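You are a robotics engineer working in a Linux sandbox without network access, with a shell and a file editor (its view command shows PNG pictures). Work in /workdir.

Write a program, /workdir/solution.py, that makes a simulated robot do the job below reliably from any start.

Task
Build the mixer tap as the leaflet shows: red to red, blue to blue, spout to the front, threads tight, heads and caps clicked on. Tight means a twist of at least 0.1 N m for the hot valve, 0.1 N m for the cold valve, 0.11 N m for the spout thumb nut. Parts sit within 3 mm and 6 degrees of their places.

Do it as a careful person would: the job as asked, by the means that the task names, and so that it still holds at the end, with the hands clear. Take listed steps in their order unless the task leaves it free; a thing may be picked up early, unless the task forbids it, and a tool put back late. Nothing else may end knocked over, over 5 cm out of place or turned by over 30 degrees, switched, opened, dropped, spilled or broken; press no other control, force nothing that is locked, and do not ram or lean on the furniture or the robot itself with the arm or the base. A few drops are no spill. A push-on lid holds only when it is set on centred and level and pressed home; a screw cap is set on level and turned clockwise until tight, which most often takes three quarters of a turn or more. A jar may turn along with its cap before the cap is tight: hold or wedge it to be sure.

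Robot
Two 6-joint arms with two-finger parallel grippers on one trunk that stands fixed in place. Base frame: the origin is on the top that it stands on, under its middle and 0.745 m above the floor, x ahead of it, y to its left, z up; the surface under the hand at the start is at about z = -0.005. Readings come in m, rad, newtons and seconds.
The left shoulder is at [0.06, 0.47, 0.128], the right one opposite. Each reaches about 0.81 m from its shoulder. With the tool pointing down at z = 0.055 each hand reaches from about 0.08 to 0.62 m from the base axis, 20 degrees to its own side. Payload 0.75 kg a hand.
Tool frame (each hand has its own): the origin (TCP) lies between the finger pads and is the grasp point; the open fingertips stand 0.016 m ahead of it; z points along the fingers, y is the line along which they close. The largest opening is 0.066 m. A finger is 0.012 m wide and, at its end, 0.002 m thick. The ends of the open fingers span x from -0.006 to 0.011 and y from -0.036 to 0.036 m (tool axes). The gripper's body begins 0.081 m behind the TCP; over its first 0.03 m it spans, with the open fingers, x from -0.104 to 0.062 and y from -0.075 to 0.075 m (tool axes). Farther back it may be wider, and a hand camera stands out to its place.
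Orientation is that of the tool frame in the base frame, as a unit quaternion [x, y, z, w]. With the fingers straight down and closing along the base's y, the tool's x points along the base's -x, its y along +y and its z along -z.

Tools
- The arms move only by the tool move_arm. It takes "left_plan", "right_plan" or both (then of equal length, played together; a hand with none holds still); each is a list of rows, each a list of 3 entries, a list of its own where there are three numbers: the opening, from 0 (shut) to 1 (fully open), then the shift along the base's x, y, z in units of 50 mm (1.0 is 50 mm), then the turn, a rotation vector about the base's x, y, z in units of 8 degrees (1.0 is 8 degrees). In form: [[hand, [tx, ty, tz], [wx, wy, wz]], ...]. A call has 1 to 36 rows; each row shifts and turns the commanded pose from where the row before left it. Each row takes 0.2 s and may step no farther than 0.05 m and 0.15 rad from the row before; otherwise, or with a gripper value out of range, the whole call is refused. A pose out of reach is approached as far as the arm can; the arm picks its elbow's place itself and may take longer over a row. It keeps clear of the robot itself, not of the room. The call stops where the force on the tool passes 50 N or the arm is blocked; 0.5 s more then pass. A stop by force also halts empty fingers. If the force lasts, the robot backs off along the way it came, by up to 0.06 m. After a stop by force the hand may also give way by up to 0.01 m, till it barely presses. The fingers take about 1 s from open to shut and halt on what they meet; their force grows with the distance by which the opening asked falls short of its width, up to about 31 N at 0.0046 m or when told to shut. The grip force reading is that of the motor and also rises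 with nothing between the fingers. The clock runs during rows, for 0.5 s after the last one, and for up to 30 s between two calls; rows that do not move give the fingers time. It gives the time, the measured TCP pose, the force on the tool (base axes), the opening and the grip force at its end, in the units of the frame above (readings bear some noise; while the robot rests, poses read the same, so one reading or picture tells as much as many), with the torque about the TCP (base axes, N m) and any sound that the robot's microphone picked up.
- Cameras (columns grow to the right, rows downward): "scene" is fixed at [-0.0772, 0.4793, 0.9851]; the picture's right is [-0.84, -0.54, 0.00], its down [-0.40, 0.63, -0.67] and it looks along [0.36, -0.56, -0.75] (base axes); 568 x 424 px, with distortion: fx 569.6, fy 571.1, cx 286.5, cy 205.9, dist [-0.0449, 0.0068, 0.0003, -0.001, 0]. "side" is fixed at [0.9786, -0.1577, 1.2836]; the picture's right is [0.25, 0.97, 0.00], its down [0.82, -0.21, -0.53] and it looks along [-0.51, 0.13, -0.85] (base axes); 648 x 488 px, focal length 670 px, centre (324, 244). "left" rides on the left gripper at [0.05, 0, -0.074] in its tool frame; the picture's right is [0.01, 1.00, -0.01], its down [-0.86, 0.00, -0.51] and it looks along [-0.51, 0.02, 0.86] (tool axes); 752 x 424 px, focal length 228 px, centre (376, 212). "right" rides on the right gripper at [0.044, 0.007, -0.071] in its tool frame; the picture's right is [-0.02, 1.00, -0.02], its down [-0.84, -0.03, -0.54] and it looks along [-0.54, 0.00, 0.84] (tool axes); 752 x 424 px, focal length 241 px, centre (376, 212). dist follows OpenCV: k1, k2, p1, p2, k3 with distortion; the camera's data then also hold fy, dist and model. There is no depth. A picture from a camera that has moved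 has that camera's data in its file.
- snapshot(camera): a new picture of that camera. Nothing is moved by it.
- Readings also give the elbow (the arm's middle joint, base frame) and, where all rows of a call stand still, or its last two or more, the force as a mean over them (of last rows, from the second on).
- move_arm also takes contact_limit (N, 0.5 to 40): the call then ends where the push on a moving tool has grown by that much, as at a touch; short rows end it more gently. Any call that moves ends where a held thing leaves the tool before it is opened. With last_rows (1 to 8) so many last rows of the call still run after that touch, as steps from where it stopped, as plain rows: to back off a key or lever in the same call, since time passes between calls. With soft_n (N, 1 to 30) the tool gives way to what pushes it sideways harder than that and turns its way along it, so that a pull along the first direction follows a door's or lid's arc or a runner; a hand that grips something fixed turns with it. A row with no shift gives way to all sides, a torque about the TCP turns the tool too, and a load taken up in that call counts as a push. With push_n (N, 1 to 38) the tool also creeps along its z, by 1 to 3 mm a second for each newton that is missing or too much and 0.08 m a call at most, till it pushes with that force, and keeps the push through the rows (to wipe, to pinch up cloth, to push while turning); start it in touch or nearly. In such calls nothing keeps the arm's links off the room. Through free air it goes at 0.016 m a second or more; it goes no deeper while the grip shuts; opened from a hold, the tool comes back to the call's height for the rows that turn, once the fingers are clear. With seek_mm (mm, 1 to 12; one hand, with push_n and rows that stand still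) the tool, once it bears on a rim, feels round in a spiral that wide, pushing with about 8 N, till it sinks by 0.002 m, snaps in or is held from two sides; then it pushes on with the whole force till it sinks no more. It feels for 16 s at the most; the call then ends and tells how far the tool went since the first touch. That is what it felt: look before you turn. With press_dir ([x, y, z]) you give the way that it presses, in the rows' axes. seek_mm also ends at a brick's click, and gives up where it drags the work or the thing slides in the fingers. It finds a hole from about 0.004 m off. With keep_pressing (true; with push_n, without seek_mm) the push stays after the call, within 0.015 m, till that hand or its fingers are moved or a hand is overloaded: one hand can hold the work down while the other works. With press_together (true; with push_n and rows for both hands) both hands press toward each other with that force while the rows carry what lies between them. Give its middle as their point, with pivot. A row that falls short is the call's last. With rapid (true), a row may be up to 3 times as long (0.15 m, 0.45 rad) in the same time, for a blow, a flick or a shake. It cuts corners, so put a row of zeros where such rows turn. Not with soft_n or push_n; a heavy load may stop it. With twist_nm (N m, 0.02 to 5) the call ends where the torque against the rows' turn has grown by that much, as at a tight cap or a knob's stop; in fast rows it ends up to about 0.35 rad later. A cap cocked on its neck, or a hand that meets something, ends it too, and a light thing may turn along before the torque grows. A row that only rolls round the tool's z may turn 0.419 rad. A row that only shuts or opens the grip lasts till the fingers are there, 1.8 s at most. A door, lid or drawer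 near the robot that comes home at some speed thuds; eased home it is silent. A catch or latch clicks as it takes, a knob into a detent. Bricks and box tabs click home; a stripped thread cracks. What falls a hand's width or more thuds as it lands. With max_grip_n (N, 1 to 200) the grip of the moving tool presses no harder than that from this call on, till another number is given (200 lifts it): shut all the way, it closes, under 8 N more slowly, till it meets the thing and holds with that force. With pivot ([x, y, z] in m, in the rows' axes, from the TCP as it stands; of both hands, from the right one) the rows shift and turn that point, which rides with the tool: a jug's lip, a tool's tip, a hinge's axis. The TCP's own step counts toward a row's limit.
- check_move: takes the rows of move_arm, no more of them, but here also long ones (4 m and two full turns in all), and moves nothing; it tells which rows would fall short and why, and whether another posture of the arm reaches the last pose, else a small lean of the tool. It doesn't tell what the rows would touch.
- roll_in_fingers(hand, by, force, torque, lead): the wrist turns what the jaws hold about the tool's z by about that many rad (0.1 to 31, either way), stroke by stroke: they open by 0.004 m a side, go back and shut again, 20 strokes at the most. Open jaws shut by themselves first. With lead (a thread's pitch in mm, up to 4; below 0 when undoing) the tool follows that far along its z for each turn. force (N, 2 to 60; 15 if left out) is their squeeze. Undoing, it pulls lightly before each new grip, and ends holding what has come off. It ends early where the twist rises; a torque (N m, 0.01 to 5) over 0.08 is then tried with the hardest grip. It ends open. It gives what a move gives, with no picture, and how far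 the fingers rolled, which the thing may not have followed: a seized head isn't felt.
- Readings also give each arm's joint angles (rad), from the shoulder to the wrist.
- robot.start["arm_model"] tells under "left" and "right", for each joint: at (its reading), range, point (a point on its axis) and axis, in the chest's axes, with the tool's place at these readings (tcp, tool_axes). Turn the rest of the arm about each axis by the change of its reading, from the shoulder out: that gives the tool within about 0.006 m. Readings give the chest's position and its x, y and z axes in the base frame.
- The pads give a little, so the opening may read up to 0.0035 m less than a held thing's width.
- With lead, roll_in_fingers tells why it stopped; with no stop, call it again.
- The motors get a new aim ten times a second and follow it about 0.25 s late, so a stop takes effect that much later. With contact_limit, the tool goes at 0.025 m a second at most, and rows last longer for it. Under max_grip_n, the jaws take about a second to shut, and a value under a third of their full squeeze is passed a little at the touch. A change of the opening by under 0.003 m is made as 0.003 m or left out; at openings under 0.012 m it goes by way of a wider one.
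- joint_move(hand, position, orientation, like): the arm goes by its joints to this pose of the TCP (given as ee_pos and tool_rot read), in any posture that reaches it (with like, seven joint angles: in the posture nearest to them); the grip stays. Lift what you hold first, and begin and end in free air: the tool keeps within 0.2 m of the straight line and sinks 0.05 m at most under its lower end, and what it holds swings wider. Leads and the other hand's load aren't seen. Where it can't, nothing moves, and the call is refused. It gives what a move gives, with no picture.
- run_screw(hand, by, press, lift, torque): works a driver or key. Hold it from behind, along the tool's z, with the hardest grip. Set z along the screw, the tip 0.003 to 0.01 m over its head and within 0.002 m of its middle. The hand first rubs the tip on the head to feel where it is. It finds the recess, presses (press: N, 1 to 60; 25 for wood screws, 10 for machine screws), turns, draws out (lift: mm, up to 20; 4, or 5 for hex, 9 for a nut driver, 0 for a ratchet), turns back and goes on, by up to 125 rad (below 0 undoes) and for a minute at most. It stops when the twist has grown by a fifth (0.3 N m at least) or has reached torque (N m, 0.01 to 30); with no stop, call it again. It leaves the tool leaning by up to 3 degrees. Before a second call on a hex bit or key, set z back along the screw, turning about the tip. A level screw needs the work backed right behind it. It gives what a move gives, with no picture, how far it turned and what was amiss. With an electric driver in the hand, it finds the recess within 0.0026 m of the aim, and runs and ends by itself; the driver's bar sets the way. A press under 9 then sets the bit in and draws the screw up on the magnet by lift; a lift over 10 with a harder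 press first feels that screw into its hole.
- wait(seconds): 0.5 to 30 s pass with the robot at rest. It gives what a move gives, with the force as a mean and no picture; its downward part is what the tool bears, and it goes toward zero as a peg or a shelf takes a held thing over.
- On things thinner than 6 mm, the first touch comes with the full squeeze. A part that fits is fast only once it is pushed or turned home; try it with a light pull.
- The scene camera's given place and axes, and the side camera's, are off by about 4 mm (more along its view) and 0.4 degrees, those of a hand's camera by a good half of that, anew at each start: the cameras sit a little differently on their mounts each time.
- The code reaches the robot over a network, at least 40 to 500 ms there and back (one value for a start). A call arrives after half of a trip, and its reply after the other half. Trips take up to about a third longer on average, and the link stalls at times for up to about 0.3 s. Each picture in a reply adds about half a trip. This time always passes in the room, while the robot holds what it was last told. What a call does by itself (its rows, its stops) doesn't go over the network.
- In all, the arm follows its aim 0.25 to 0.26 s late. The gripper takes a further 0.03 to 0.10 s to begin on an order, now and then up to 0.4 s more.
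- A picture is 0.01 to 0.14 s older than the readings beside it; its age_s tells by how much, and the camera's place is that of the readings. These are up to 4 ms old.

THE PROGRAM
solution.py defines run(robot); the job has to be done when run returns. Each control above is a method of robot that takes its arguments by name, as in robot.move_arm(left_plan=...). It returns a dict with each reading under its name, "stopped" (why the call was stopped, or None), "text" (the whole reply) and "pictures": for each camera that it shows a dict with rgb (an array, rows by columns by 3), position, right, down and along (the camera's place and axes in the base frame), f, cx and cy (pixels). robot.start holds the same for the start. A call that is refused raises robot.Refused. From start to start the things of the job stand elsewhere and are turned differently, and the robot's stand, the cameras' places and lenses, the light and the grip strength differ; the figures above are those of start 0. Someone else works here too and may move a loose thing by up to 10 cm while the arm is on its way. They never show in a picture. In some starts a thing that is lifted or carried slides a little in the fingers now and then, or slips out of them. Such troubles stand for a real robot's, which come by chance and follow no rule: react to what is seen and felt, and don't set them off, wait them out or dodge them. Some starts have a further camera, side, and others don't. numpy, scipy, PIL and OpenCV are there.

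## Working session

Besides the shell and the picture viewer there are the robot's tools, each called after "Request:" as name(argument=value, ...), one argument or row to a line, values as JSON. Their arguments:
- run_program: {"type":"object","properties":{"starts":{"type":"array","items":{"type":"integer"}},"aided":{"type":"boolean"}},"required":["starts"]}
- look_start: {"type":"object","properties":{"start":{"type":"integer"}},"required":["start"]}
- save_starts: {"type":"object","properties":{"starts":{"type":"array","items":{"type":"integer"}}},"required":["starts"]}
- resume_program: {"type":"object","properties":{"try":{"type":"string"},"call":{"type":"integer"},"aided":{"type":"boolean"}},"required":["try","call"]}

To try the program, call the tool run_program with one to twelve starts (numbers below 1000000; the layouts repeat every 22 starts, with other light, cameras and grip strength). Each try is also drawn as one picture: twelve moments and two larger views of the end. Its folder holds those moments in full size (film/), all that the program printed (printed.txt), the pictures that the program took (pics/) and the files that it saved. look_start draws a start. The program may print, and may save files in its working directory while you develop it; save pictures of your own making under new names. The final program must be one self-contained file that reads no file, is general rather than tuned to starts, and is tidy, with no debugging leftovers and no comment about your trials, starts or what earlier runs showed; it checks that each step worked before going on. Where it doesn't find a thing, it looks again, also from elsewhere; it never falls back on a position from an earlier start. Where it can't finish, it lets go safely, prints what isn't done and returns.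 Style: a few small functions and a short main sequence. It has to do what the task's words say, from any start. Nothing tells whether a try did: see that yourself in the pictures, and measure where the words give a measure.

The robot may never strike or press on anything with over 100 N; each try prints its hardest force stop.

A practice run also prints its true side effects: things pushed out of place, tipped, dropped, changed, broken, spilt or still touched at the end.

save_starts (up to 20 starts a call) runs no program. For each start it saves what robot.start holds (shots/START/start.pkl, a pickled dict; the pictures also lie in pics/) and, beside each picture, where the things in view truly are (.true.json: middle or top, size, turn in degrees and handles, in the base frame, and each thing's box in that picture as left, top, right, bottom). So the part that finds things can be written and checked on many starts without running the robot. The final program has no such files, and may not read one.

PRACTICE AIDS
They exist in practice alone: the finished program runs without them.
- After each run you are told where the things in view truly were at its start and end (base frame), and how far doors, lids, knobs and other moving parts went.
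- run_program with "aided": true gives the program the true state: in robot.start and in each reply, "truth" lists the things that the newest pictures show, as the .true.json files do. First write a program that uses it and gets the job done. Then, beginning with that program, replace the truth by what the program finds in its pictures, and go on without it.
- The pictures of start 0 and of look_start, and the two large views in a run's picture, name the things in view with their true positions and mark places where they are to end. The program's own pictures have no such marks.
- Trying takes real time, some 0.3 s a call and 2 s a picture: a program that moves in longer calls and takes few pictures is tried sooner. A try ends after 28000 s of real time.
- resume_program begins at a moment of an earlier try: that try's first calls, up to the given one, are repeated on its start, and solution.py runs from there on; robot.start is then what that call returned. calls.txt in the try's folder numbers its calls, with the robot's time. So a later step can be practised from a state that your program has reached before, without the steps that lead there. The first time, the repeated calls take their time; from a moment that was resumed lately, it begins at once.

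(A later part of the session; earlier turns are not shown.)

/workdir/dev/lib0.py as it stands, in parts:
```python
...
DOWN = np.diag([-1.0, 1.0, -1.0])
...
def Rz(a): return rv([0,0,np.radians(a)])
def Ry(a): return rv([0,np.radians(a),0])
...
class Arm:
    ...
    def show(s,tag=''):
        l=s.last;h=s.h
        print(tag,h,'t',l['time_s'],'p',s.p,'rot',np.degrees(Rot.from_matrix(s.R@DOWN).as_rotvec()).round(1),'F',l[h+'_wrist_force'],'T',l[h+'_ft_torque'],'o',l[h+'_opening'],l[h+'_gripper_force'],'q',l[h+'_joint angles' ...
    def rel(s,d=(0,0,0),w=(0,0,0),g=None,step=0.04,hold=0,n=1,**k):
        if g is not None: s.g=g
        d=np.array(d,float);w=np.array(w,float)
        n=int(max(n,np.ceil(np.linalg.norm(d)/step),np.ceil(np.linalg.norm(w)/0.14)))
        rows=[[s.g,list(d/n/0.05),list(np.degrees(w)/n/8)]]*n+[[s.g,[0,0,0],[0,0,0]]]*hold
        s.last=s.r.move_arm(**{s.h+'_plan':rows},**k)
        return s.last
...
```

View /workdir/v/a.png

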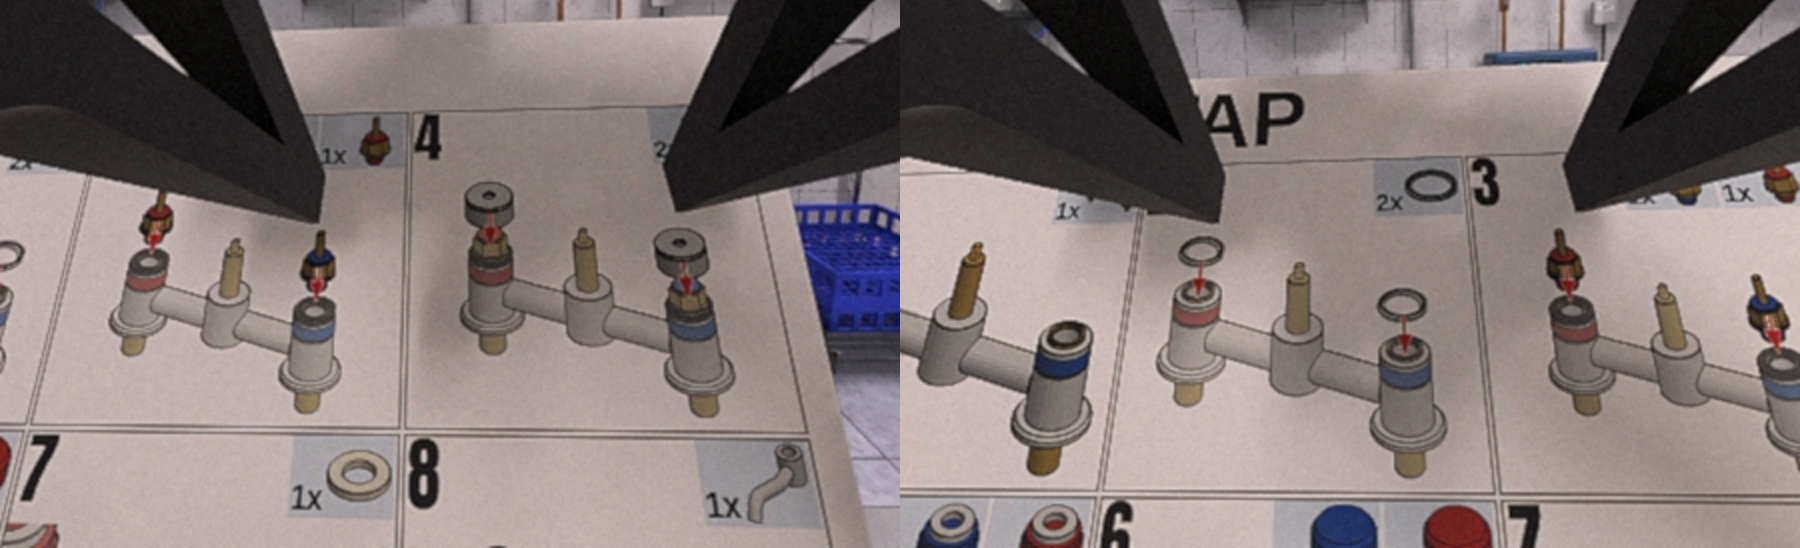

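View /workdir/v/b.png

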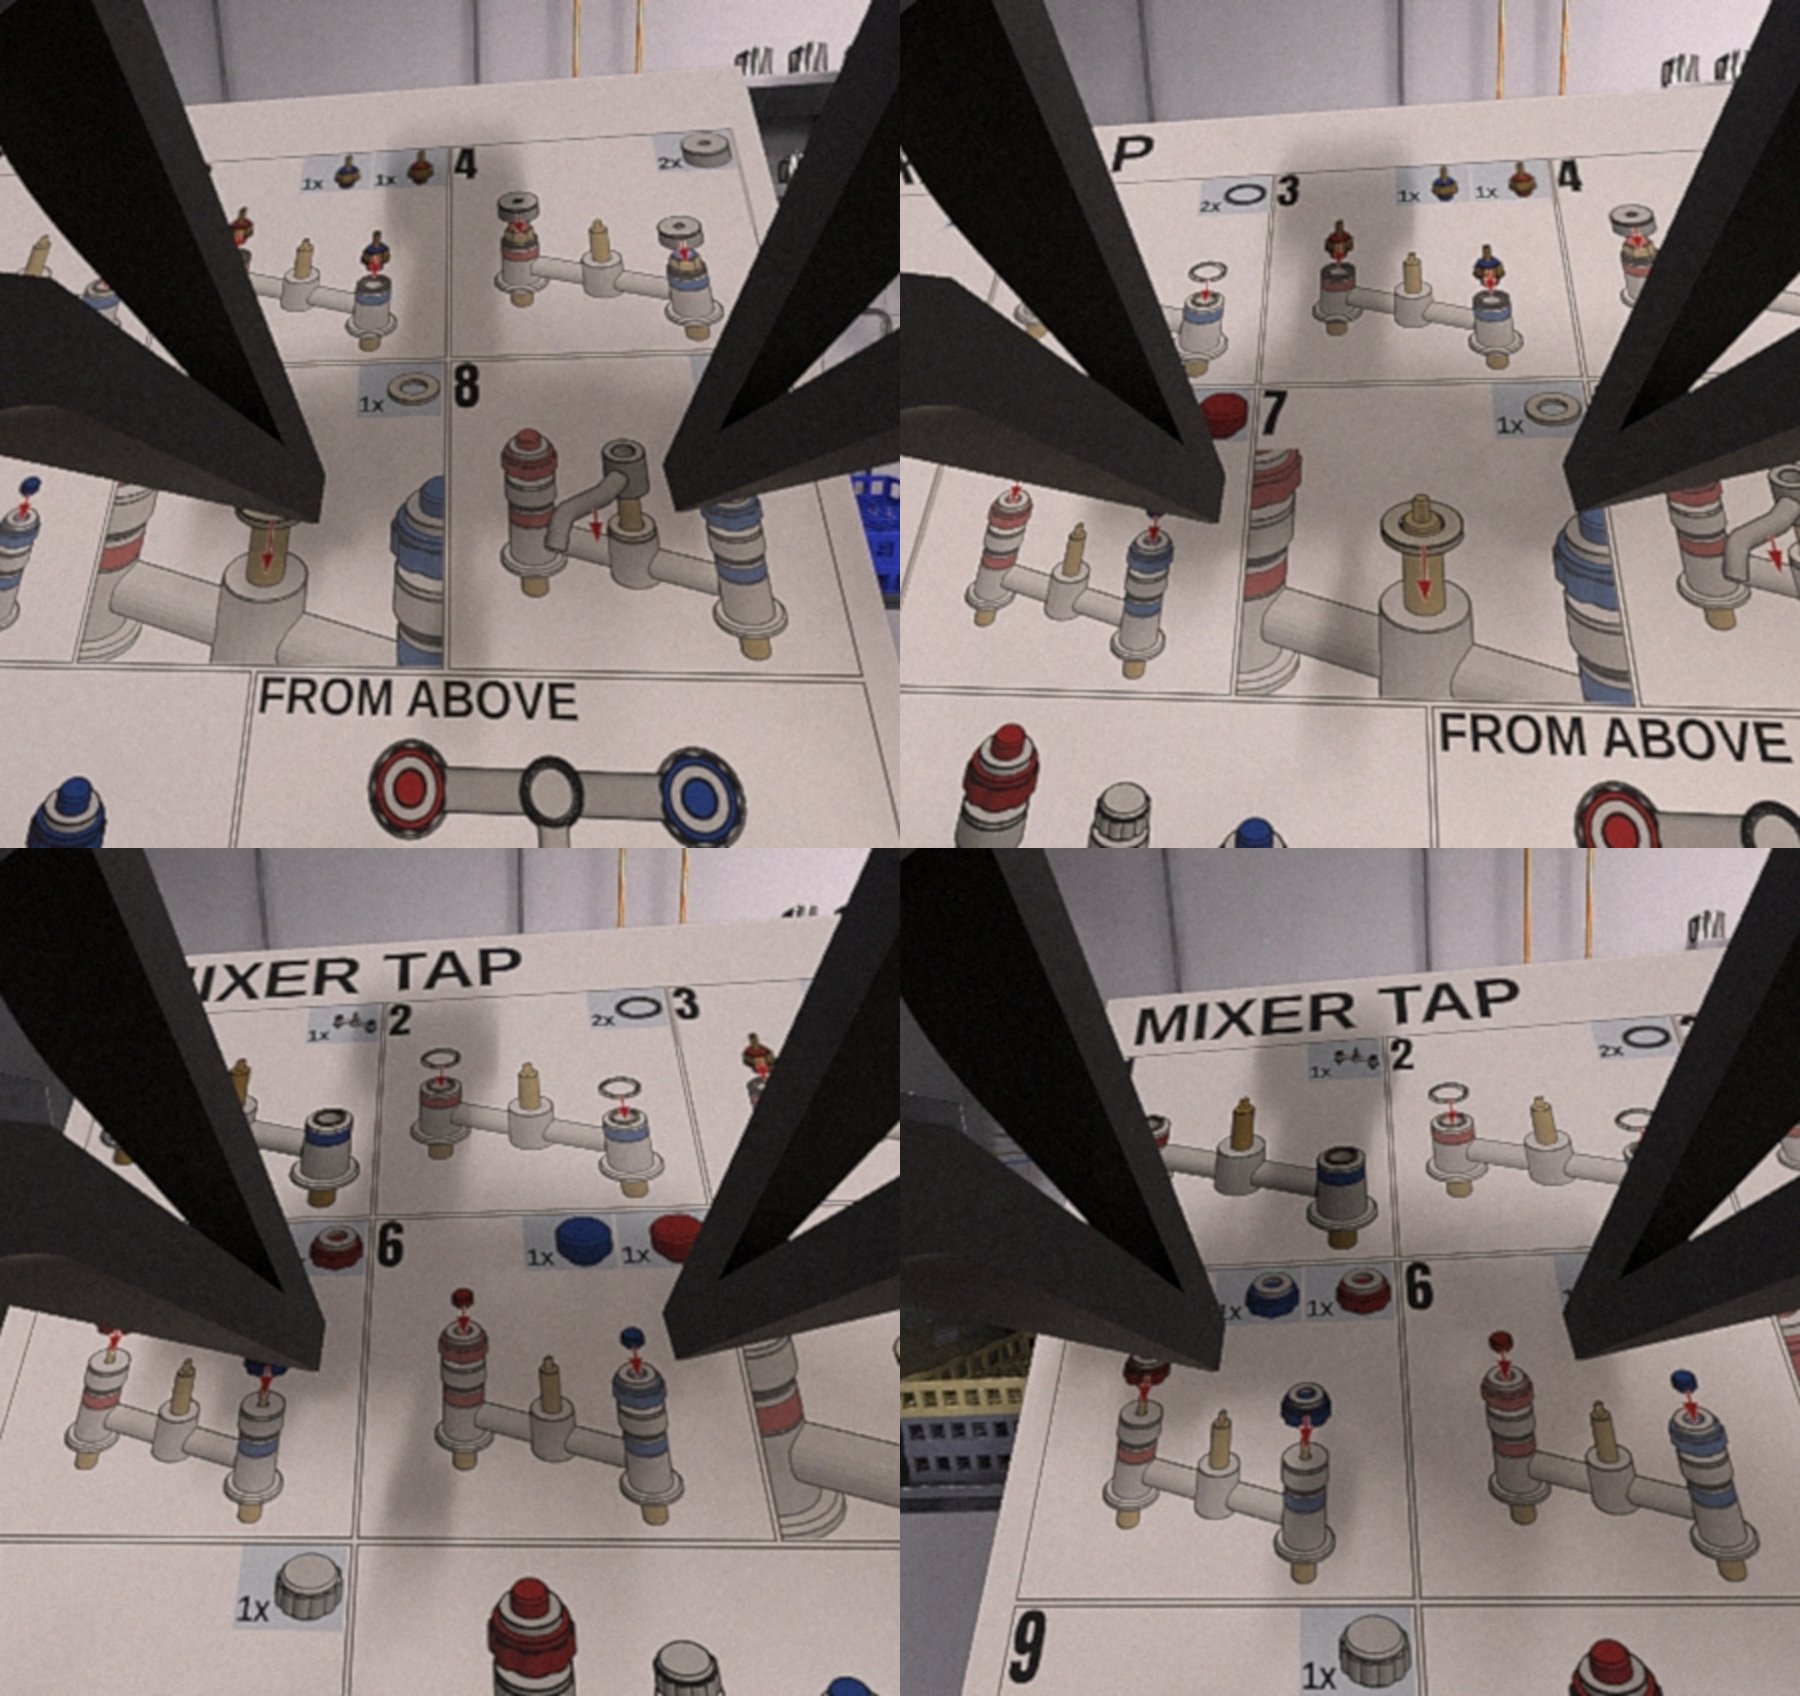

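```bash
cd /workdir; cat > /tmp/a.py <<'E'
import pickle,cv2,numpy as np
sift=cv2.SIFT_create(contrastThreshold=0.02)
def up(i,c):
    return cv2.resize(pickle.load(open(f'shots/{i}/start.pkl','rb'))['pictures'][c]['rgb'][:,:,::-1],None,fx=2,fy=2,interpolation=cv2.INTER_CUBIC)
ref=up(17,'scene')
H0=cv2.getPerspectiveTransform(np.float32([[27,142],[208,62],[261,184],[98,282]])*2,np.float32([[0,0],[360,0],[360,250],[0,250]]))
k0,d0=sift.detectAndCompute(ref,cv2.warpPerspective(np.full((250,360),255,np.uint8),np.linalg.inv(H0),ref.shape[1::-1]))
r2=cv2.warpPerspective(ref,H0,(360,250));k2,d2=sift.detectAndCompute(r2,None)
P0=np.vstack([cv2.perspectiveTransform(np.float32([[k.pt for k in k0]]),H0)[0],[k.pt for k in k2]]);d0=np.vstack([d0,d2])
out=[]
for i in range(22):
    best=(0,None)
    for c in ('scene','side'):
        im=up(i,c);k,d=sift.detectAndCompute(im,None)
        m=[a for a,b in cv2.BFMatcher().knnMatch(d0,d,k=2) if a.distance<0.8*b.distance]
        if len(m)<8: continue
        H,inl=cv2.findHomography(np.float32([k[a.trainIdx].pt for a in m]),np.float32([P0[a.queryIdx] for a in m]),cv2.RANSAC,4)
        if H is not None and inl.sum()>best[0]: best=(inl.sum(),cv2.warpPerspective(im,H,(360,250)))
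    out.append(best[1])
out+=[out[0]*0]*3
cv2.imwrite('v/a.png',np.vstack([np.hstack(out[j*5:j*5+5]) for j in range(5)]))
E
python3 /tmp/a.py
cat > dev/kin.py <<'E'
import numpy as np
from scipy.spatial.transform import Rotation as Rot
import cv2
def rv(v): return cv2.Rodrigues(np.asarray(v,float))[0]
def vr(R): return Rot.from_matrix(R).as_rotvec()
IDX=[0,1,3,4,5,6]
class Kin:
    def __init__(s,start,h):
        m=start['arm_model'][h]
        c=np.array(start['chest position']).round(3)
        s.at=np.array(m['at'])[IDX];s.pt=np.array(m['point'])[IDX]+c;s.ax=np.array(m['axis'])[IDX]
        s.ax/=np.linalg.norm(s.ax,axis=1)[:,None]
        s.rng=np.array(m['range'])[IDX]
        s.p0=np.array(m['tcp'])+c;s.R0=Rot.from_matrix(np.array(m['tool_axes']).T).as_matrix()
    def fk(s,q,jac=False):
        R=np.eye(3);t=np.zeros(3);A=[];P=[]
        for a,p,d in zip(s.ax,s.pt,q-s.at):
            A.append(R@a);P.append(R@p+t)
            r=rv(a*d);t=t+R@(p-r@p);R=R@r
        p=R@s.p0+t;R=R@s.R0
        if jac:
            A=np.array(A);return p,R,np.vstack([np.cross(A,p-np.array(P)).T,A.T])
        return p,R
    def ik(s,p,R,q):
        q=np.array(q,float)
        for i in range(40):
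            p1,R1,J=s.fk(q,True)
            e=np.r_[p-p1,vr(R@R1.T)]
            if np.abs(e).max()<1e-6: break
            d=np.linalg.solve(J.T@J+1e-6*np.eye(6),J.T@e)
            q+=d*min(1,0.4/np.abs(d).max())
        return q
E
cat > dev/e2.py <<'E'
def run(robot):
    a=Arm(robot,'right');K=Kin(robot.start,'right')
    log=[]
    cp,cR=K.fk(K.at);qc=K.at.copy()
    def cmd(q,tag,n=1,hold=0):
        nonlocal cp,cR,qc
        p,R=K.fk(q)
        a.rel(p-cp,vr(R@cR.T),n=n,hold=hold);cp,cR,qc=p,R,q.copy()
        qm=np.array(a.last['right_joint angles'])[IDX]
        log.append((tag,q.copy(),{k:v for k,v in a.last.items() if k!='pictures'}))
        print(tag,a.last['time_s'],'cmd-q0',((q-q0)*1e3).round(0),'q-cmd',((qm-q)*1e3).round(0),'fkerr',((K.fk(qm)[0]-a.p)*1e3).round(1))
    q0=K.ik(np.array([0.32,-0.16,0.2]),Rz(45)@DOWN,K.at)
    cmd(q0,'go')
    cmd(q0,'hold',hold=3)
    a.last=robot.wait(seconds=5); a.show('wait')
    cmd(q0,'hold',hold=3)
    for d in [4,8,12,16,20,24,28,32,28,24,20,16,12,8,4,0,-4,-8,-12,-16,0]:
        cmd(q0+d*1e-3,'all')
    rng=np.random.default_rng(0)
    for i in range(25):
        cmd(q0+rng.uniform(-1,1,6)*0.04,'rand',n=[1,2,5][i%3])
    pickle.dump((robot.start,log),open('log.pkl','wb'))
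E
cat dev/lib0.py dev/kin.py dev/e2.py > solution.py
```

```text
(no output)
```

View /workdir/v/a.png

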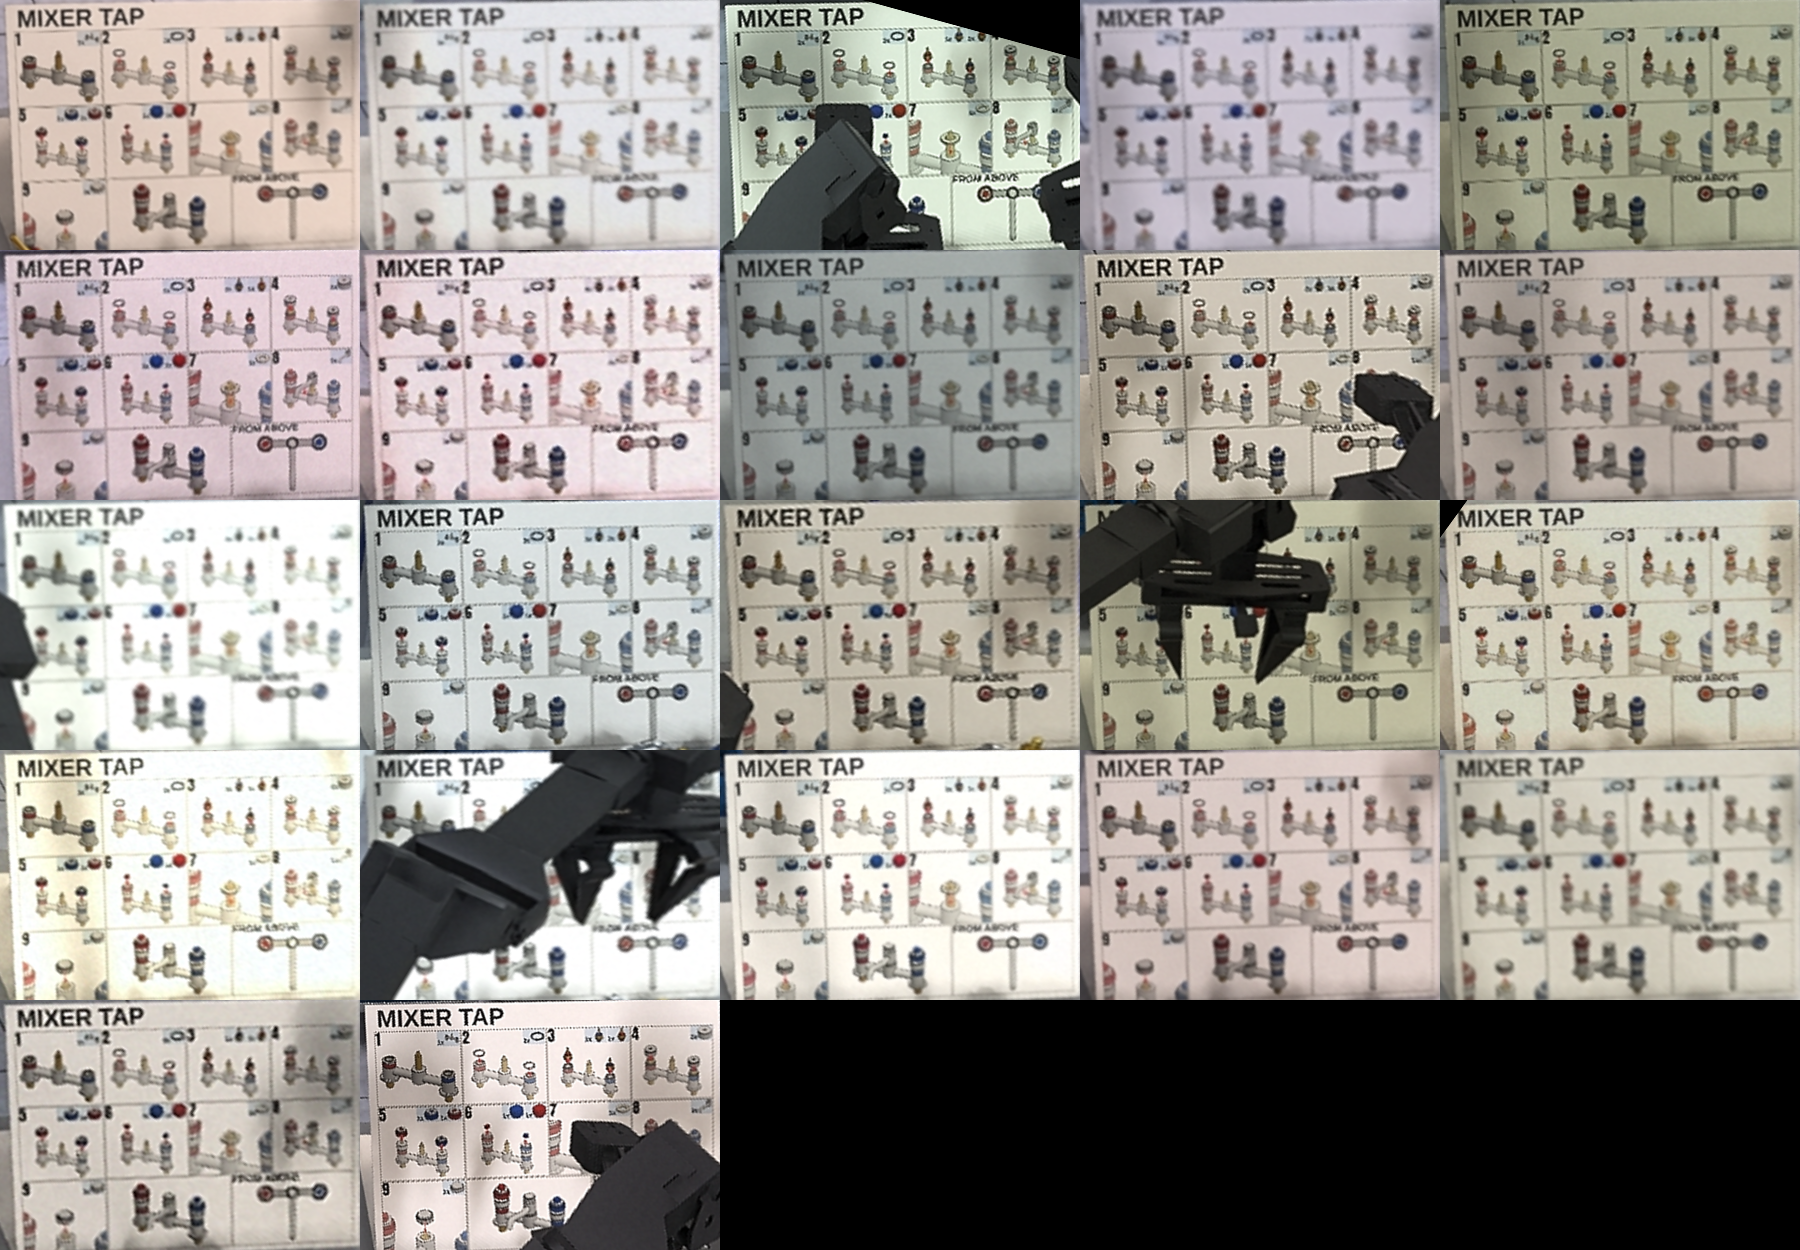

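Request:
run_program(
  starts=[0],
)

```text
start 0: the program ran to its end; ended at 69 s after 50 calls; force stops 0; side effects: none; picture: runs/004_start0/film.png
truly, at the start (base frame, m): valve seal middle [0.202, 0.02, 0.017], turned 78.0 degrees; valve shroud middle [0.384, -0.225, 0.018], turned 87.0 degrees; valve seal middle [0.224, -0.183, 0.017], turned 91.0 degrees; valve shroud middle [0.298, -0.272, 0.018], turned 48.0 degrees; spout bearing middle [0.292, -0.343, 0.018], turned -91.0 degrees; swivel spout middle [0.417, -0.065, 0.038], turned 6.0 degrees; hot valve middle [0.467, 0.142, 0.017], turned 30.0 degrees; hot tap head middle [0.372, 0.099, 0.024], turned -82.0 degrees; hot index cap middle [0.216, -0.134, 0.015], turned 103.0 degrees; cold valve middle [0.448, -0.409, 0.008], turned -82.0 degrees; cold tap head middle [0.262, 0.097, 0.024], turned 21.0 degrees; cold index cap middle [0.208, -0.036, 0.015], turned 125.0 degrees; spout thumb nut middle [0.436, -0.337, 0.016], turned 59.0 degrees; mixer body middle [0.315, -0.071, 0.084], turned -84.0 degrees; mixer tap board middle [0.315, -0.071, 0.018], turned -84.0 degrees
truly, at the end (base frame, m): valve seal middle [0.202, 0.02, 0.017], turned 78.0 degrees; valve shroud middle [0.384, -0.225, 0.018], turned 87.0 degrees; valve seal middle [0.224, -0.183, 0.017], turned 91.0 degrees; valve shroud middle [0.298, -0.272, 0.018], turned 48.0 degrees; spout bearing middle [0.292, -0.343, 0.018], turned -91.0 degrees; swivel spout middle [0.417, -0.065, 0.038], turned 6.0 degrees; hot valve middle [0.467, 0.142, 0.017], turned 30.0 degrees; hot tap head middle [0.372, 0.099, 0.024], turned -82.0 degrees; hot index cap middle [0.216, -0.134, 0.015], turned 103.0 degrees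; cold valve middle [0.448, -0.409, 0.008], turned -82.0 degrees; cold tap head middle [0.262, 0.097, 0.024], turned 21.0 degrees; cold index cap middle [0.208, -0.036, 0.015], turned 125.0 degrees; spout thumb nut middle [0.436, -0.337, 0.016], turned 59.0 degrees; mixer body middle [0.315, -0.071, 0.084], turned -84.0 degrees; mixer tap board middle [0.315, -0.071, 0.018], turned -84.0 degrees; mixer tap leaflet middle [0.587, -0.045, 0.128], turned -85.0 degrees

rand 36.1 cmd-q0 [  9.  18.   3.  35.  25. -40.] q-cmd [-3. -4.  2.  5. -2. -2.] fkerr [-0.4  0.1 -0.4]
rand 38.0 cmd-q0 [ 29. -37.  18. -26.  29.   3.] q-cmd [-9. 12.  5. 12. -6. -8.] fkerr [-0.5  0.2  0.1]
rand 39.0 cmd-q0 [-16.  -6. -38. -30.  14.  12.] q-cmd [-4. -9. 24. 11. -2. -9.] fkerr [ 0.4 -0.2 -0.1]
rand 40.3 cmd-q0 [ 9. -9. 40. 38. 15. 12.] q-cmd [-8. -4.  5.  5. -6. -8.] fkerr [ 0.  0. -0.]
rand 42.2 cmd-q0 [ 15.  -9. -29.  18.   2. -15.] q-cmd [-8. -1. 15. 12.  2. -3.] fkerr [-0.7  0.2 -0.8]
rand 43.2 cmd-q0 [ -1.  31.  35. -11.   6. -14.] q-cmd [ 1. -8.  0.  9. -1. -2.] fkerr [-0.1 -0.2  0. ]
rand 44.5 cmd-q0 [  8. -13.  -9.  31. -22.  10.] q-cmd [-9. 10. 25.  6. -4. -9.] fkerr [ 0.1 -0.3  0.4]
rand 46.4 cmd-q0 [-33.  27.  23. -21.  30. -35.] q-cmd [ 2. -8.  5. 11. -7. -0.] fkerr [ 0.  -0.  -0.1]
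rand 47.6 cmd-q0 [-13. -28.  -4.  24. -22. -36.] q-cmd [-7. 16. 18.  4.  3. -2.] fkerr [ 0.2 -0.3 -0.2]
rand 48.9 cmd-q0 [ -8. -24. -33.   6. -16.  14.] q-cmd [-8. 12. 19. 10. -1. -9.] fkerr [ 0.1 -0.4 -0.2]
rand 50.8 cmd-q0 [-24.  35. -11. -32.  10.  34.] q-cmd [ 1. -8.  4. 10. -5. -9.] fkerr [ 0.3 -0.4  0. ]
rand 51.9 cmd-q0 [-5. 36. -0. -6. 10. 40.] q-cmd [-6. -6.  2.  3. -4. -4.] fkerr [-0.  -0.3 -0.2]
rand 53.1 cmd-q0 [36. -3. 21. -0.  2. 23.] q-cmd [-8. 16.  1.  7. -2.  1.] fkerr [-0.2 -0.  -0.5]
rand 55.0 cmd-q0 [ -7.  19.  17.  35. -31.  18.] q-cmd [ 3. -5.  6.  3. -4.  1.] fkerr [-0.1  0.  -0.3]
rand 56.1 cmd-q0 [ 34.  37. -39.  29.  38.  37.] q-cmd [ -5.  -9.  23.   9.  -5. -10.] fkerr [-0.1 -0.   0.2]
rand 57.4 cmd-q0 [-28.  38.  31.  26.  -2. -21.] q-cmd [-2. -6.  4. 11. -1.  1.] fkerr [ 0.2 -0.  -0.4]
rand 59.2 cmd-q0 [ 24.  34. -19.   3.  -5.  34.] q-cmd [-10.  -4.  21.  14.  -0.  -8.] fkerr [-0.3 -0.1 -0.3]
rand 60.3 cmd-q0 [-37.  19.   9. -38.  18. -39.] q-cmd [-3. 14.  1. 12. -5. -3.] fkerr [-0.2  0.7  0. ]
rand 61.5 cmd-q0 [ 21.   1.  34. -35.  27. -35.] q-cmd [-8. 12.  6. 11. -8. -8.] fkerr [-0.1  0.2 -0.5]
rand 63.4 cmd-q0 [-12.  -6.  37.   5. -19. -21.] q-cmd [ 4. 13.  5.  4.  3. -3.] fkerr [-0.3 -0.1 -0.2]
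rand 64.5 cmd-q0 [ 31. -22. -30. -17.   7.   4.] q-cmd [-3. 12. 21. 10. -3.  0.] fkerr [ 0.1 -0.1  0.2]
rand 65.8 cmd-q0 [ 25.   5. -17.  -7.  25.  10.] q-cmd [  3. -10.   6.   7.  -6.  -4.] fkerr [-0.2  0.4  0.1]
rand 67.6 cmd-q0 [ 37. -10.   4.   8.  28. -28.] q-cmd [-3.  8.  5.  6. -5.  3.] fkerr [-0.1  0.   0.3]
rand 68.7 cmd-q0 [ -7.  33. -37.  26.  -7.  26.] q-cmd [  1. -10.  25.   7.   2.  -5.] fkerr [-0.4 -0.1 -0.1]
```

```bash
cd /workdir; head -26 runs/004_start0/printed.txt | cut -c1-110
```

```text
go 1.9 cmd-q0 [0. 0. 0. 0. 0. 0.] q-cmd [-6. -8. 23.  9.  0.  0.] fkerr [-0.1 -0.  -0.2]
hold 3.6 cmd-q0 [0. 0. 0. 0. 0. 0.] q-cmd [-6. -7. 21.  9. -2. -1.] fkerr [ 0.2 -0.1 -0.1]
wait right t 9.4 p [ 0.3172 -0.1639  0.1965] rot [ 0.1  0.9 44.8] F [-6.8, -7.0, -2.9] T [-0.05, 0.06, -0.08] 
hold 11.1 cmd-q0 [0. 0. 0. 0. 0. 0.] q-cmd [-6. -7. 21.  9. -2. -1.] fkerr [ 0.2 -0.1 -0.1]
all 12.2 cmd-q0 [4. 4. 4. 4. 4. 4.] q-cmd [-8. -9. 17.  5. -7. -4.] fkerr [ 0.1 -0.1 -0.1]
all 13.2 cmd-q0 [8. 8. 8. 8. 8. 8.] q-cmd [-8. -4. 13.  8. -1. -6.] fkerr [-0.4  0.2 -0.1]
all 14.3 cmd-q0 [12. 12. 12. 12. 12. 12.] q-cmd [-7. -6.  9.  7. -5. -5.] fkerr [-0.5  0.2 -0.2]
all 15.4 cmd-q0 [16. 16. 16. 16. 16. 16.] q-cmd [-11. -10.   5.   8.  -5.  -7.] fkerr [ 0.5 -0.4 -0.3]
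all 16.4 cmd-q0 [20. 20. 20. 20. 20. 20.] q-cmd [-8. -7.  3.  6. -2. -8.] fkerr [-0.5 -0.1 -0.3]
all 17.5 cmd-q0 [24. 24. 24. 24. 24. 24.] q-cmd [ -5. -11.   7.   4.  -6.  -5.] fkerr [-0.2 -0.  -0. ]
all 18.6 cmd-q0 [28. 28. 28. 28. 28. 28.] q-cmd [ -7. -10.   7.   5.  -7.  -7.] fkerr [-0.1  0.2  0.1]
all 19.6 cmd-q0 [32. 32. 32. 32. 32. 32.] q-cmd [ -8. -11.   6.   6.  -7.  -9.] fkerr [-0.2  0.1  0.4]
all 20.9 cmd-q0 [28. 28. 28. 28. 28. 28.] q-cmd [-2. -5. 10.  5.  0. -3.] fkerr [-0.1  0.1 -0.2]
all 22.0 cmd-q0 [24. 24. 24. 24. 24. 24.] q-cmd [ 0. -1. 14. 11.  2. -1.] fkerr [ 0.3  0.  -0.2]
all 23.1 cmd-q0 [20. 20. 20. 20. 20. 20.] q-cmd [ 1.  3. 18. 10. -4. -1.] fkerr [-0.1  0.   0.2]
all 24.1 cmd-q0 [16. 16. 16. 16. 16. 16.] q-cmd [ 1.  7. 20. 10.  0.  0.] fkerr [-0.   0.2  0.2]
all 25.2 cmd-q0 [12. 12. 12. 12. 12. 12.] q-cmd [ 2. 11. 21.  7. -1.  2.] fkerr [-0.3 -0.1  0.3]
all 26.3 cmd-q0 [8. 8. 8. 8. 8. 8.] q-cmd [-3. 13. 21. 11. -3. -2.] fkerr [ 0.4 -0.1  0.4]
all 27.3 cmd-q0 [4. 4. 4. 4. 4. 4.] q-cmd [ 1. 17. 15. 10.  1.  2.] fkerr [-0.2  0.2 -0.1]
all 28.4 cmd-q0 [0. 0. 0. 0. 0. 0.] q-cmd [-2. 14. 17.  9. -3. -1.] fkerr [0.3 0.3 0.1]
all 29.5 cmd-q0 [-4. -4. -4. -4. -4. -4.] q-cmd [ 2. 11. 21.  6. -3.  3.] fkerr [-0.1  0.2  0.9]
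all 30.5 cmd-q0 [-8. -8. -8. -8. -8. -8.] q-cmd [-3. 15. 18. 10. -1. -2.] fkerr [0.4 0.1 0.1]
all 31.6 cmd-q0 [-12. -12. -12. -12. -12. -12.] q-cmd [ 1. 18. 15. 10.  3.  2.] fkerr [ 0.6  0.3 -0.1]
all 32.7 cmd-q0 [-16. -16. -16. -16. -16. -16.] q-cmd [ 2. 13. 19.  7. -1.  2.] fkerr [ 0.2  0.2 -0. ]
all 33.8 cmd-q0 [0. 0. 0. 0. 0. 0.] q-cmd [-11.  -3.   7.   9.  -7. -10.] fkerr [ 0.1  0.  -0. ]
rand 34.8 cmd-q0 [ 11. -18. -37. -39.  25.  33.] q-cmd [ -8.  14.  25.   9.  -6. -12.] fkerr [ 0.2 -0.4 -0.5]
```

```bash
cd /workdir; cat > dev/lib1.py <<'E'
SH={'left':np.array([0.06,0.47,0.128]),'right':np.array([0.06,-0.47,0.128])}
class Arm2(Arm):
    def __init__(s,robot,h):
        Arm.__init__(s,robot,h);s.K=Kin(robot.start,h);s.cp,s.cR=s.p,s.R
    def to(s,p,R=None,**k):
        R=s.cR if R is None else R;p=np.array(p,float)
        s.rel(p-s.cp,vr(R@s.cR.T),**k);s.cp,s.cR=p,R
        s.show('to %s'%p)
    def radial(s,p,tilt=0,yaw=0):
        d=np.array(p)-SH[s.h]
        return Rz(np.degrees(np.arctan2(d[1],d[0]))+yaw)@Ry(-tilt)@DOWN
    def snap(s,name,cam=None):
        r=s.r.snapshot(camera=cam or s.h)
        r['state']={k:v for k,v in s.last.items() if k!='pictures'}
        pickle.dump(r,open(name+'.pkl','wb'))
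        return r
    def view(s,name,t,dist,tilt=0,yaw=0,via=0.22):
        R=s.radial(t,tilt,yaw)
        p=np.array(t)-R@np.array([0.012,0,dist])
        if via:
            s.to([*s.cp[:2],max(via,s.cp[2])]);s.to([*p[:2],max(via,p[2])],R)
        s.to(p,R,hold=1)
        s.snap(name)
E
cat > dev/e3.py <<'E'
def run(robot):
    pickle.dump(robot.start,open('start.pkl','wb'))
    a=Arm2(robot,'right');b=Arm2(robot,'left')
    c=np.array([0.315,-0.071,0]);B=lambda x,y,z:c+Rz(6)@np.array([x,y,0])*1.023+[0,0,z]
    port=B(0,-0.09,0.105)
    a.view('port_top',port,0.04)
    a.view('port_mid',port,0.09,via=0)
    a.view('port_hi',port,0.16,via=0)
    a.view('port_30',port,0.09,tilt=30,via=0)
    a.view('port_side',port,0.05,tilt=60,yaw=-20,via=0)
    a.view('post_side',B(0,0,0.14),0.05,tilt=60,yaw=-30)
    a.view('post_top',B(0,0,0.157),0.04)
    a.view('seal',[0.224,-0.183,0.017],0.06)
    a.view('seal_side',[0.224,-0.183,0.017],0.05,tilt=35,via=0)
    a.view('cap',[0.216,-0.134,0.02],0.04,tilt=30,via=0.08)
    a.view('bearing',[0.292,-0.343,0.018],0.05)
    a.view('bearing_side',[0.292,-0.343,0.018],0.04,tilt=40,via=0)
    a.view('valve',[0.448,-0.409,0.008],0.05,via=0.1)
    a.view('valve2',[0.448,-0.409,0.008],0.045,yaw=80,via=0)
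    a.view('valve_side',[0.448,-0.409,0.008],0.04,tilt=40,yaw=40,via=0)
    a.view('nut',[0.436,-0.337,0.02],0.045,via=0.1)
    a.view('shroud',[0.384,-0.225,0.03],0.045,via=0.1)
    a.view('spout',[0.417,-0.1,0.06],0.09)
    a.to([0.28,-0.35,0.3],DOWN)
    port=B(0,0.09,0.105)
    b.view('lport_top',port,0.04)
    b.view('lport_hi',port,0.16,via=0)
    b.view('lhead',[0.372,0.099,0.04],0.04)
    b.view('lhead2',[0.262,0.097,0.03],0.05,tilt=40,via=0.12)
    b.view('lvalve',[0.467,0.142,0.017],0.06,tilt=20,via=0.14)
    b.view('lspout',[0.41,0.0,0.04],0.08,tilt=20,via=0.14)
    b.to([0.3,0.1,0.25])
E
cat dev/lib0.py dev/kin.py dev/lib1.py dev/e3.py > solution.py
```

```text
(no output)
```

Request:
run_program(
  starts=[0],
  aided=true,
)

```text
start 0: the program ran to its end; ended at 108 s after 80 calls; force stops 0; side effects: none; picture: runs/005_start0/film.png
truly, at the start (base frame, m): valve seal middle [0.202, 0.02, 0.017], turned 78.0 degrees; valve shroud middle [0.384, -0.225, 0.018], turned 87.0 degrees; valve seal middle [0.224, -0.183, 0.017], turned 91.0 degrees; valve shroud middle [0.298, -0.272, 0.018], turned 48.0 degrees; spout bearing middle [0.292, -0.343, 0.018], turned -91.0 degrees; swivel spout middle [0.417, -0.065, 0.038], turned 6.0 degrees; hot valve middle [0.467, 0.142, 0.017], turned 30.0 degrees; hot tap head middle [0.372, 0.099, 0.024], turned -82.0 degrees; hot index cap middle [0.216, -0.134, 0.015], turned 103.0 degrees; cold valve middle [0.448, -0.409, 0.008], turned -82.0 degrees; cold tap head middle [0.262, 0.097, 0.024], turned 21.0 degrees; cold index cap middle [0.208, -0.036, 0.015], turned 125.0 degrees; spout thumb nut middle [0.436, -0.337, 0.016], turned 59.0 degrees; mixer body middle [0.315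, -0.071, 0.084], turned -84.0 degrees; mixer tap board middle [0.315, -0.071, 0.018], turned -84.0 degrees
truly, at the end (base frame, m): valve seal middle [0.202, 0.02, 0.017], turned 78.0 degrees; valve shroud middle [0.384, -0.225, 0.018], turned 87.0 degrees; valve seal middle [0.224, -0.183, 0.017], turned 91.0 degrees; valve shroud middle [0.298, -0.272, 0.018], turned 48.0 degrees; spout bearing middle [0.292, -0.343, 0.018], turned -91.0 degrees; swivel spout middle [0.417, -0.065, 0.038], turned 6.0 degrees; hot valve middle [0.467, 0.142, 0.017], turned 30.0 degrees; hot tap head middle [0.372, 0.099, 0.024], turned -82.0 degrees; hot index cap middle [0.216, -0.134, 0.015], turned 103.0 degrees; cold valve middle [0.448, -0.409, 0.008], turned -82.0 degrees; cold tap head middle [0.262, 0.097, 0.024], turned 21.0 degrees; cold index cap middle [0.208, -0.036, 0.015], turned 125.0 degrees; spout thumb nut middle [0.436, -0.337, 0.016], turned 59.0 degrees; mixer body middle [0.315, -0.071, 0.084], turned -84.0 degrees; mixer tap board middle [0.315, -0.071, 0.018], turned -84.0 degrees; mixer tap leaflet middle [0.587, -0.045, 0.128], turned -85.0 degrees
3116 0.0104 0.2284] rot [  0.4   0.5 -61.1] F [-2.9, 5.2, -0.6] T [-0.07, -0.03, 0.08] o 0.066 0.1 q [1.07, 0.827, 0.0, 0.253, -0.002, 2.072, 0.003] None
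to [0.3797 0.0898 0.22  ] left t 87.4 p [0.3827 0.0892 0.1761] rot [  0.4   1.1 -49.5] F [9.5, -11.2, 3.0] T [0.03, 0.04, 0.09] o 0.066 0.1 q [0.867, 0.532, 0.0, 0.972, 0.002, 1.656, 0.0] None
to [0.3797 0.0898 0.08  ] left t 89.3 p [0.3812 0.0931 0.0491] rot [  0.   -0.4 -49.5] F [1.5, -1.5, 3.1] T [0.02, 0.05, 0.0] o 0.066 0.1 q [0.866, 0.567, 0.0, 1.344, -0.002, 1.227, 0.002] None
to [0.3797 0.0898 0.12  ] left t 90.9 p [0.3777 0.0968 0.0703] rot [  0.9   1.8 -49.5] F [0.1, 0.0, -3.4] T [-0.05, 0.02, 0.06] o 0.066 0.0 q [0.866, 0.553, 0.0, 1.293, -0.002, 1.328, 0.002] None
to [0.2511 0.1172 0.12  ] left t 93.2 p [0.2519 0.1205 0.0845] rot [-21.2 -35.4 -58.6] F [3.0, -7.3, -1.8] T [0.07, 0.09, 0.06] o 0.066 0.1 q [1.066, -0.059, 0.0, 2.325, 0.023, 0.192, -0.023] None
to [0.2511 0.1172 0.076 ] left t 94.7 p [0.2529 0.1204 0.0472] rot [-21.5 -36.4 -58.7] F [1.2, -0.8, 4.1] T [0.11, 0.04, -0.06] o 0.066 0.0 q [1.066, 0.042, 0.0, 2.379, 0.068, 0.017, -0.075] None
to [0.2511 0.1172 0.14  ] left t 96.5 p [0.2472 0.1234 0.0981] rot [-21.1 -34.6 -59.4] F [-0.3, 1.8, -5.5] T [-0.04, -0.03, -0.06] o 0.066 0.0 q [1.072, -0.105, 0.0, 2.313, 0.037, 0.258, -0.04] None
to [0.4598 0.1478 0.14  ] left t 98.7 p [0.4551 0.1524 0.1027] rot [ -6.6 -18.8 -39. ] F [-6.7, 6.7, -0.3] T [-0.03, -0.03, -0.08] o 0.066 0.1 q [0.675, 0.344, 0.0, 1.564, 0.003, 0.895, -0.012] None
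to [0.4598 0.1478 0.0775] left t 100.2 p [0.4594 0.1498 0.047 ] rot [ -6.7 -19.5 -38.9] F [2.9, -1.6, 3.3] T [0.08, 0.04, -0.05] o 0.066 0.2 q [0.675, 0.428, 0.0, 1.635, 0.002, 0.728, -0.012] None
to [0.4598 0.1478 0.14  ] left t 102.0 p [0.4555 0.1522 0.0902] rot [ -6.1 -17.5 -39. ] F [-0.3, -0.3, -4.6] T [-0.03, -0.04, -0.06] o 0.066 0.1 q [0.675, 0.372, 0.0, 1.56, 0.002, 0.894, -0.01] None
to [0.4004 0.0129 0.14  ] left t 103.6 p [0.3966 0.0181 0.102 ] rot [ -8.9 -17.8 -52.6] F [-7.2, 8.5, -1.2] T [0.0, -0.05, 0.0] o 0.066 0.1 q [0.93, 0.538, 0.0, 1.251, 0.0, 1.018, 0.003] None
to [0.4004 0.0129 0.1193] left t 104.9 p [0.3993 0.0148 0.0882] rot [ -9.4 -18.6 -52.5] F [0.5, -1.5, 4.1] T [0.08, 0.05, 0.03] o 0.066 0.0 q [0.93, 0.555, 0.0, 1.271, 0.0, 0.965, 0.003] None
to [0.3  0.1  0.25] left t 107.3 p [0.3036 0.0997 0.2125] rot [ -9.1 -18.  -52.9] F [5.7, -7.8, 1.7] T [-0.07, -0.03, -0.05] o 0.066 0.1 q [0.998, 0.061, 0.0, 1.587, -0.023, 1.157, 0.07] None
```

```bash
cd /workdir; cat > dev/mont.py <<'E'
import pickle,cv2,numpy as np,sys
def load(run,n):
    r=pickle.load(open(f'/workdir/runs/{run}/{n}.pkl','rb'))
    return list(r['pictures'].values())[0]
def grid(L,cols,out='/workdir/v/a.png'):
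    L=L+[L[0]*0]*(-len(L)%cols)
    cv2.imwrite(out,np.vstack([np.hstack(L[j:j+cols]) for j in range(0,len(L),cols)]))
def mont(run,names,box=(226,0,526,260),z=2,cols=3,out='/workdir/v/a.png'):
    L=[]
    for n in names:
        im=load(run,n)['rgb'][box[1]:box[3],box[0]:box[2],::-1]
        im=cv2.resize(im,None,fx=z,fy=z,interpolation=cv2.INTER_CUBIC)
        cv2.putText(im,n,(4,16),0,0.6,(0,255,255),1);L.append(im)
    grid(L,cols,out)
E
cd dev; python3 -c "
from mont import *
mont('005_start0','port_top port_30 port_side post_side post_top seal_side cap bearing_side spout'.split())
mont('005_start0','valve valve2 valve_side nut shroud lhead lhead2 lvalve lspout'.split(),out='../v/b.png')
"
```

```text
(no output)
```

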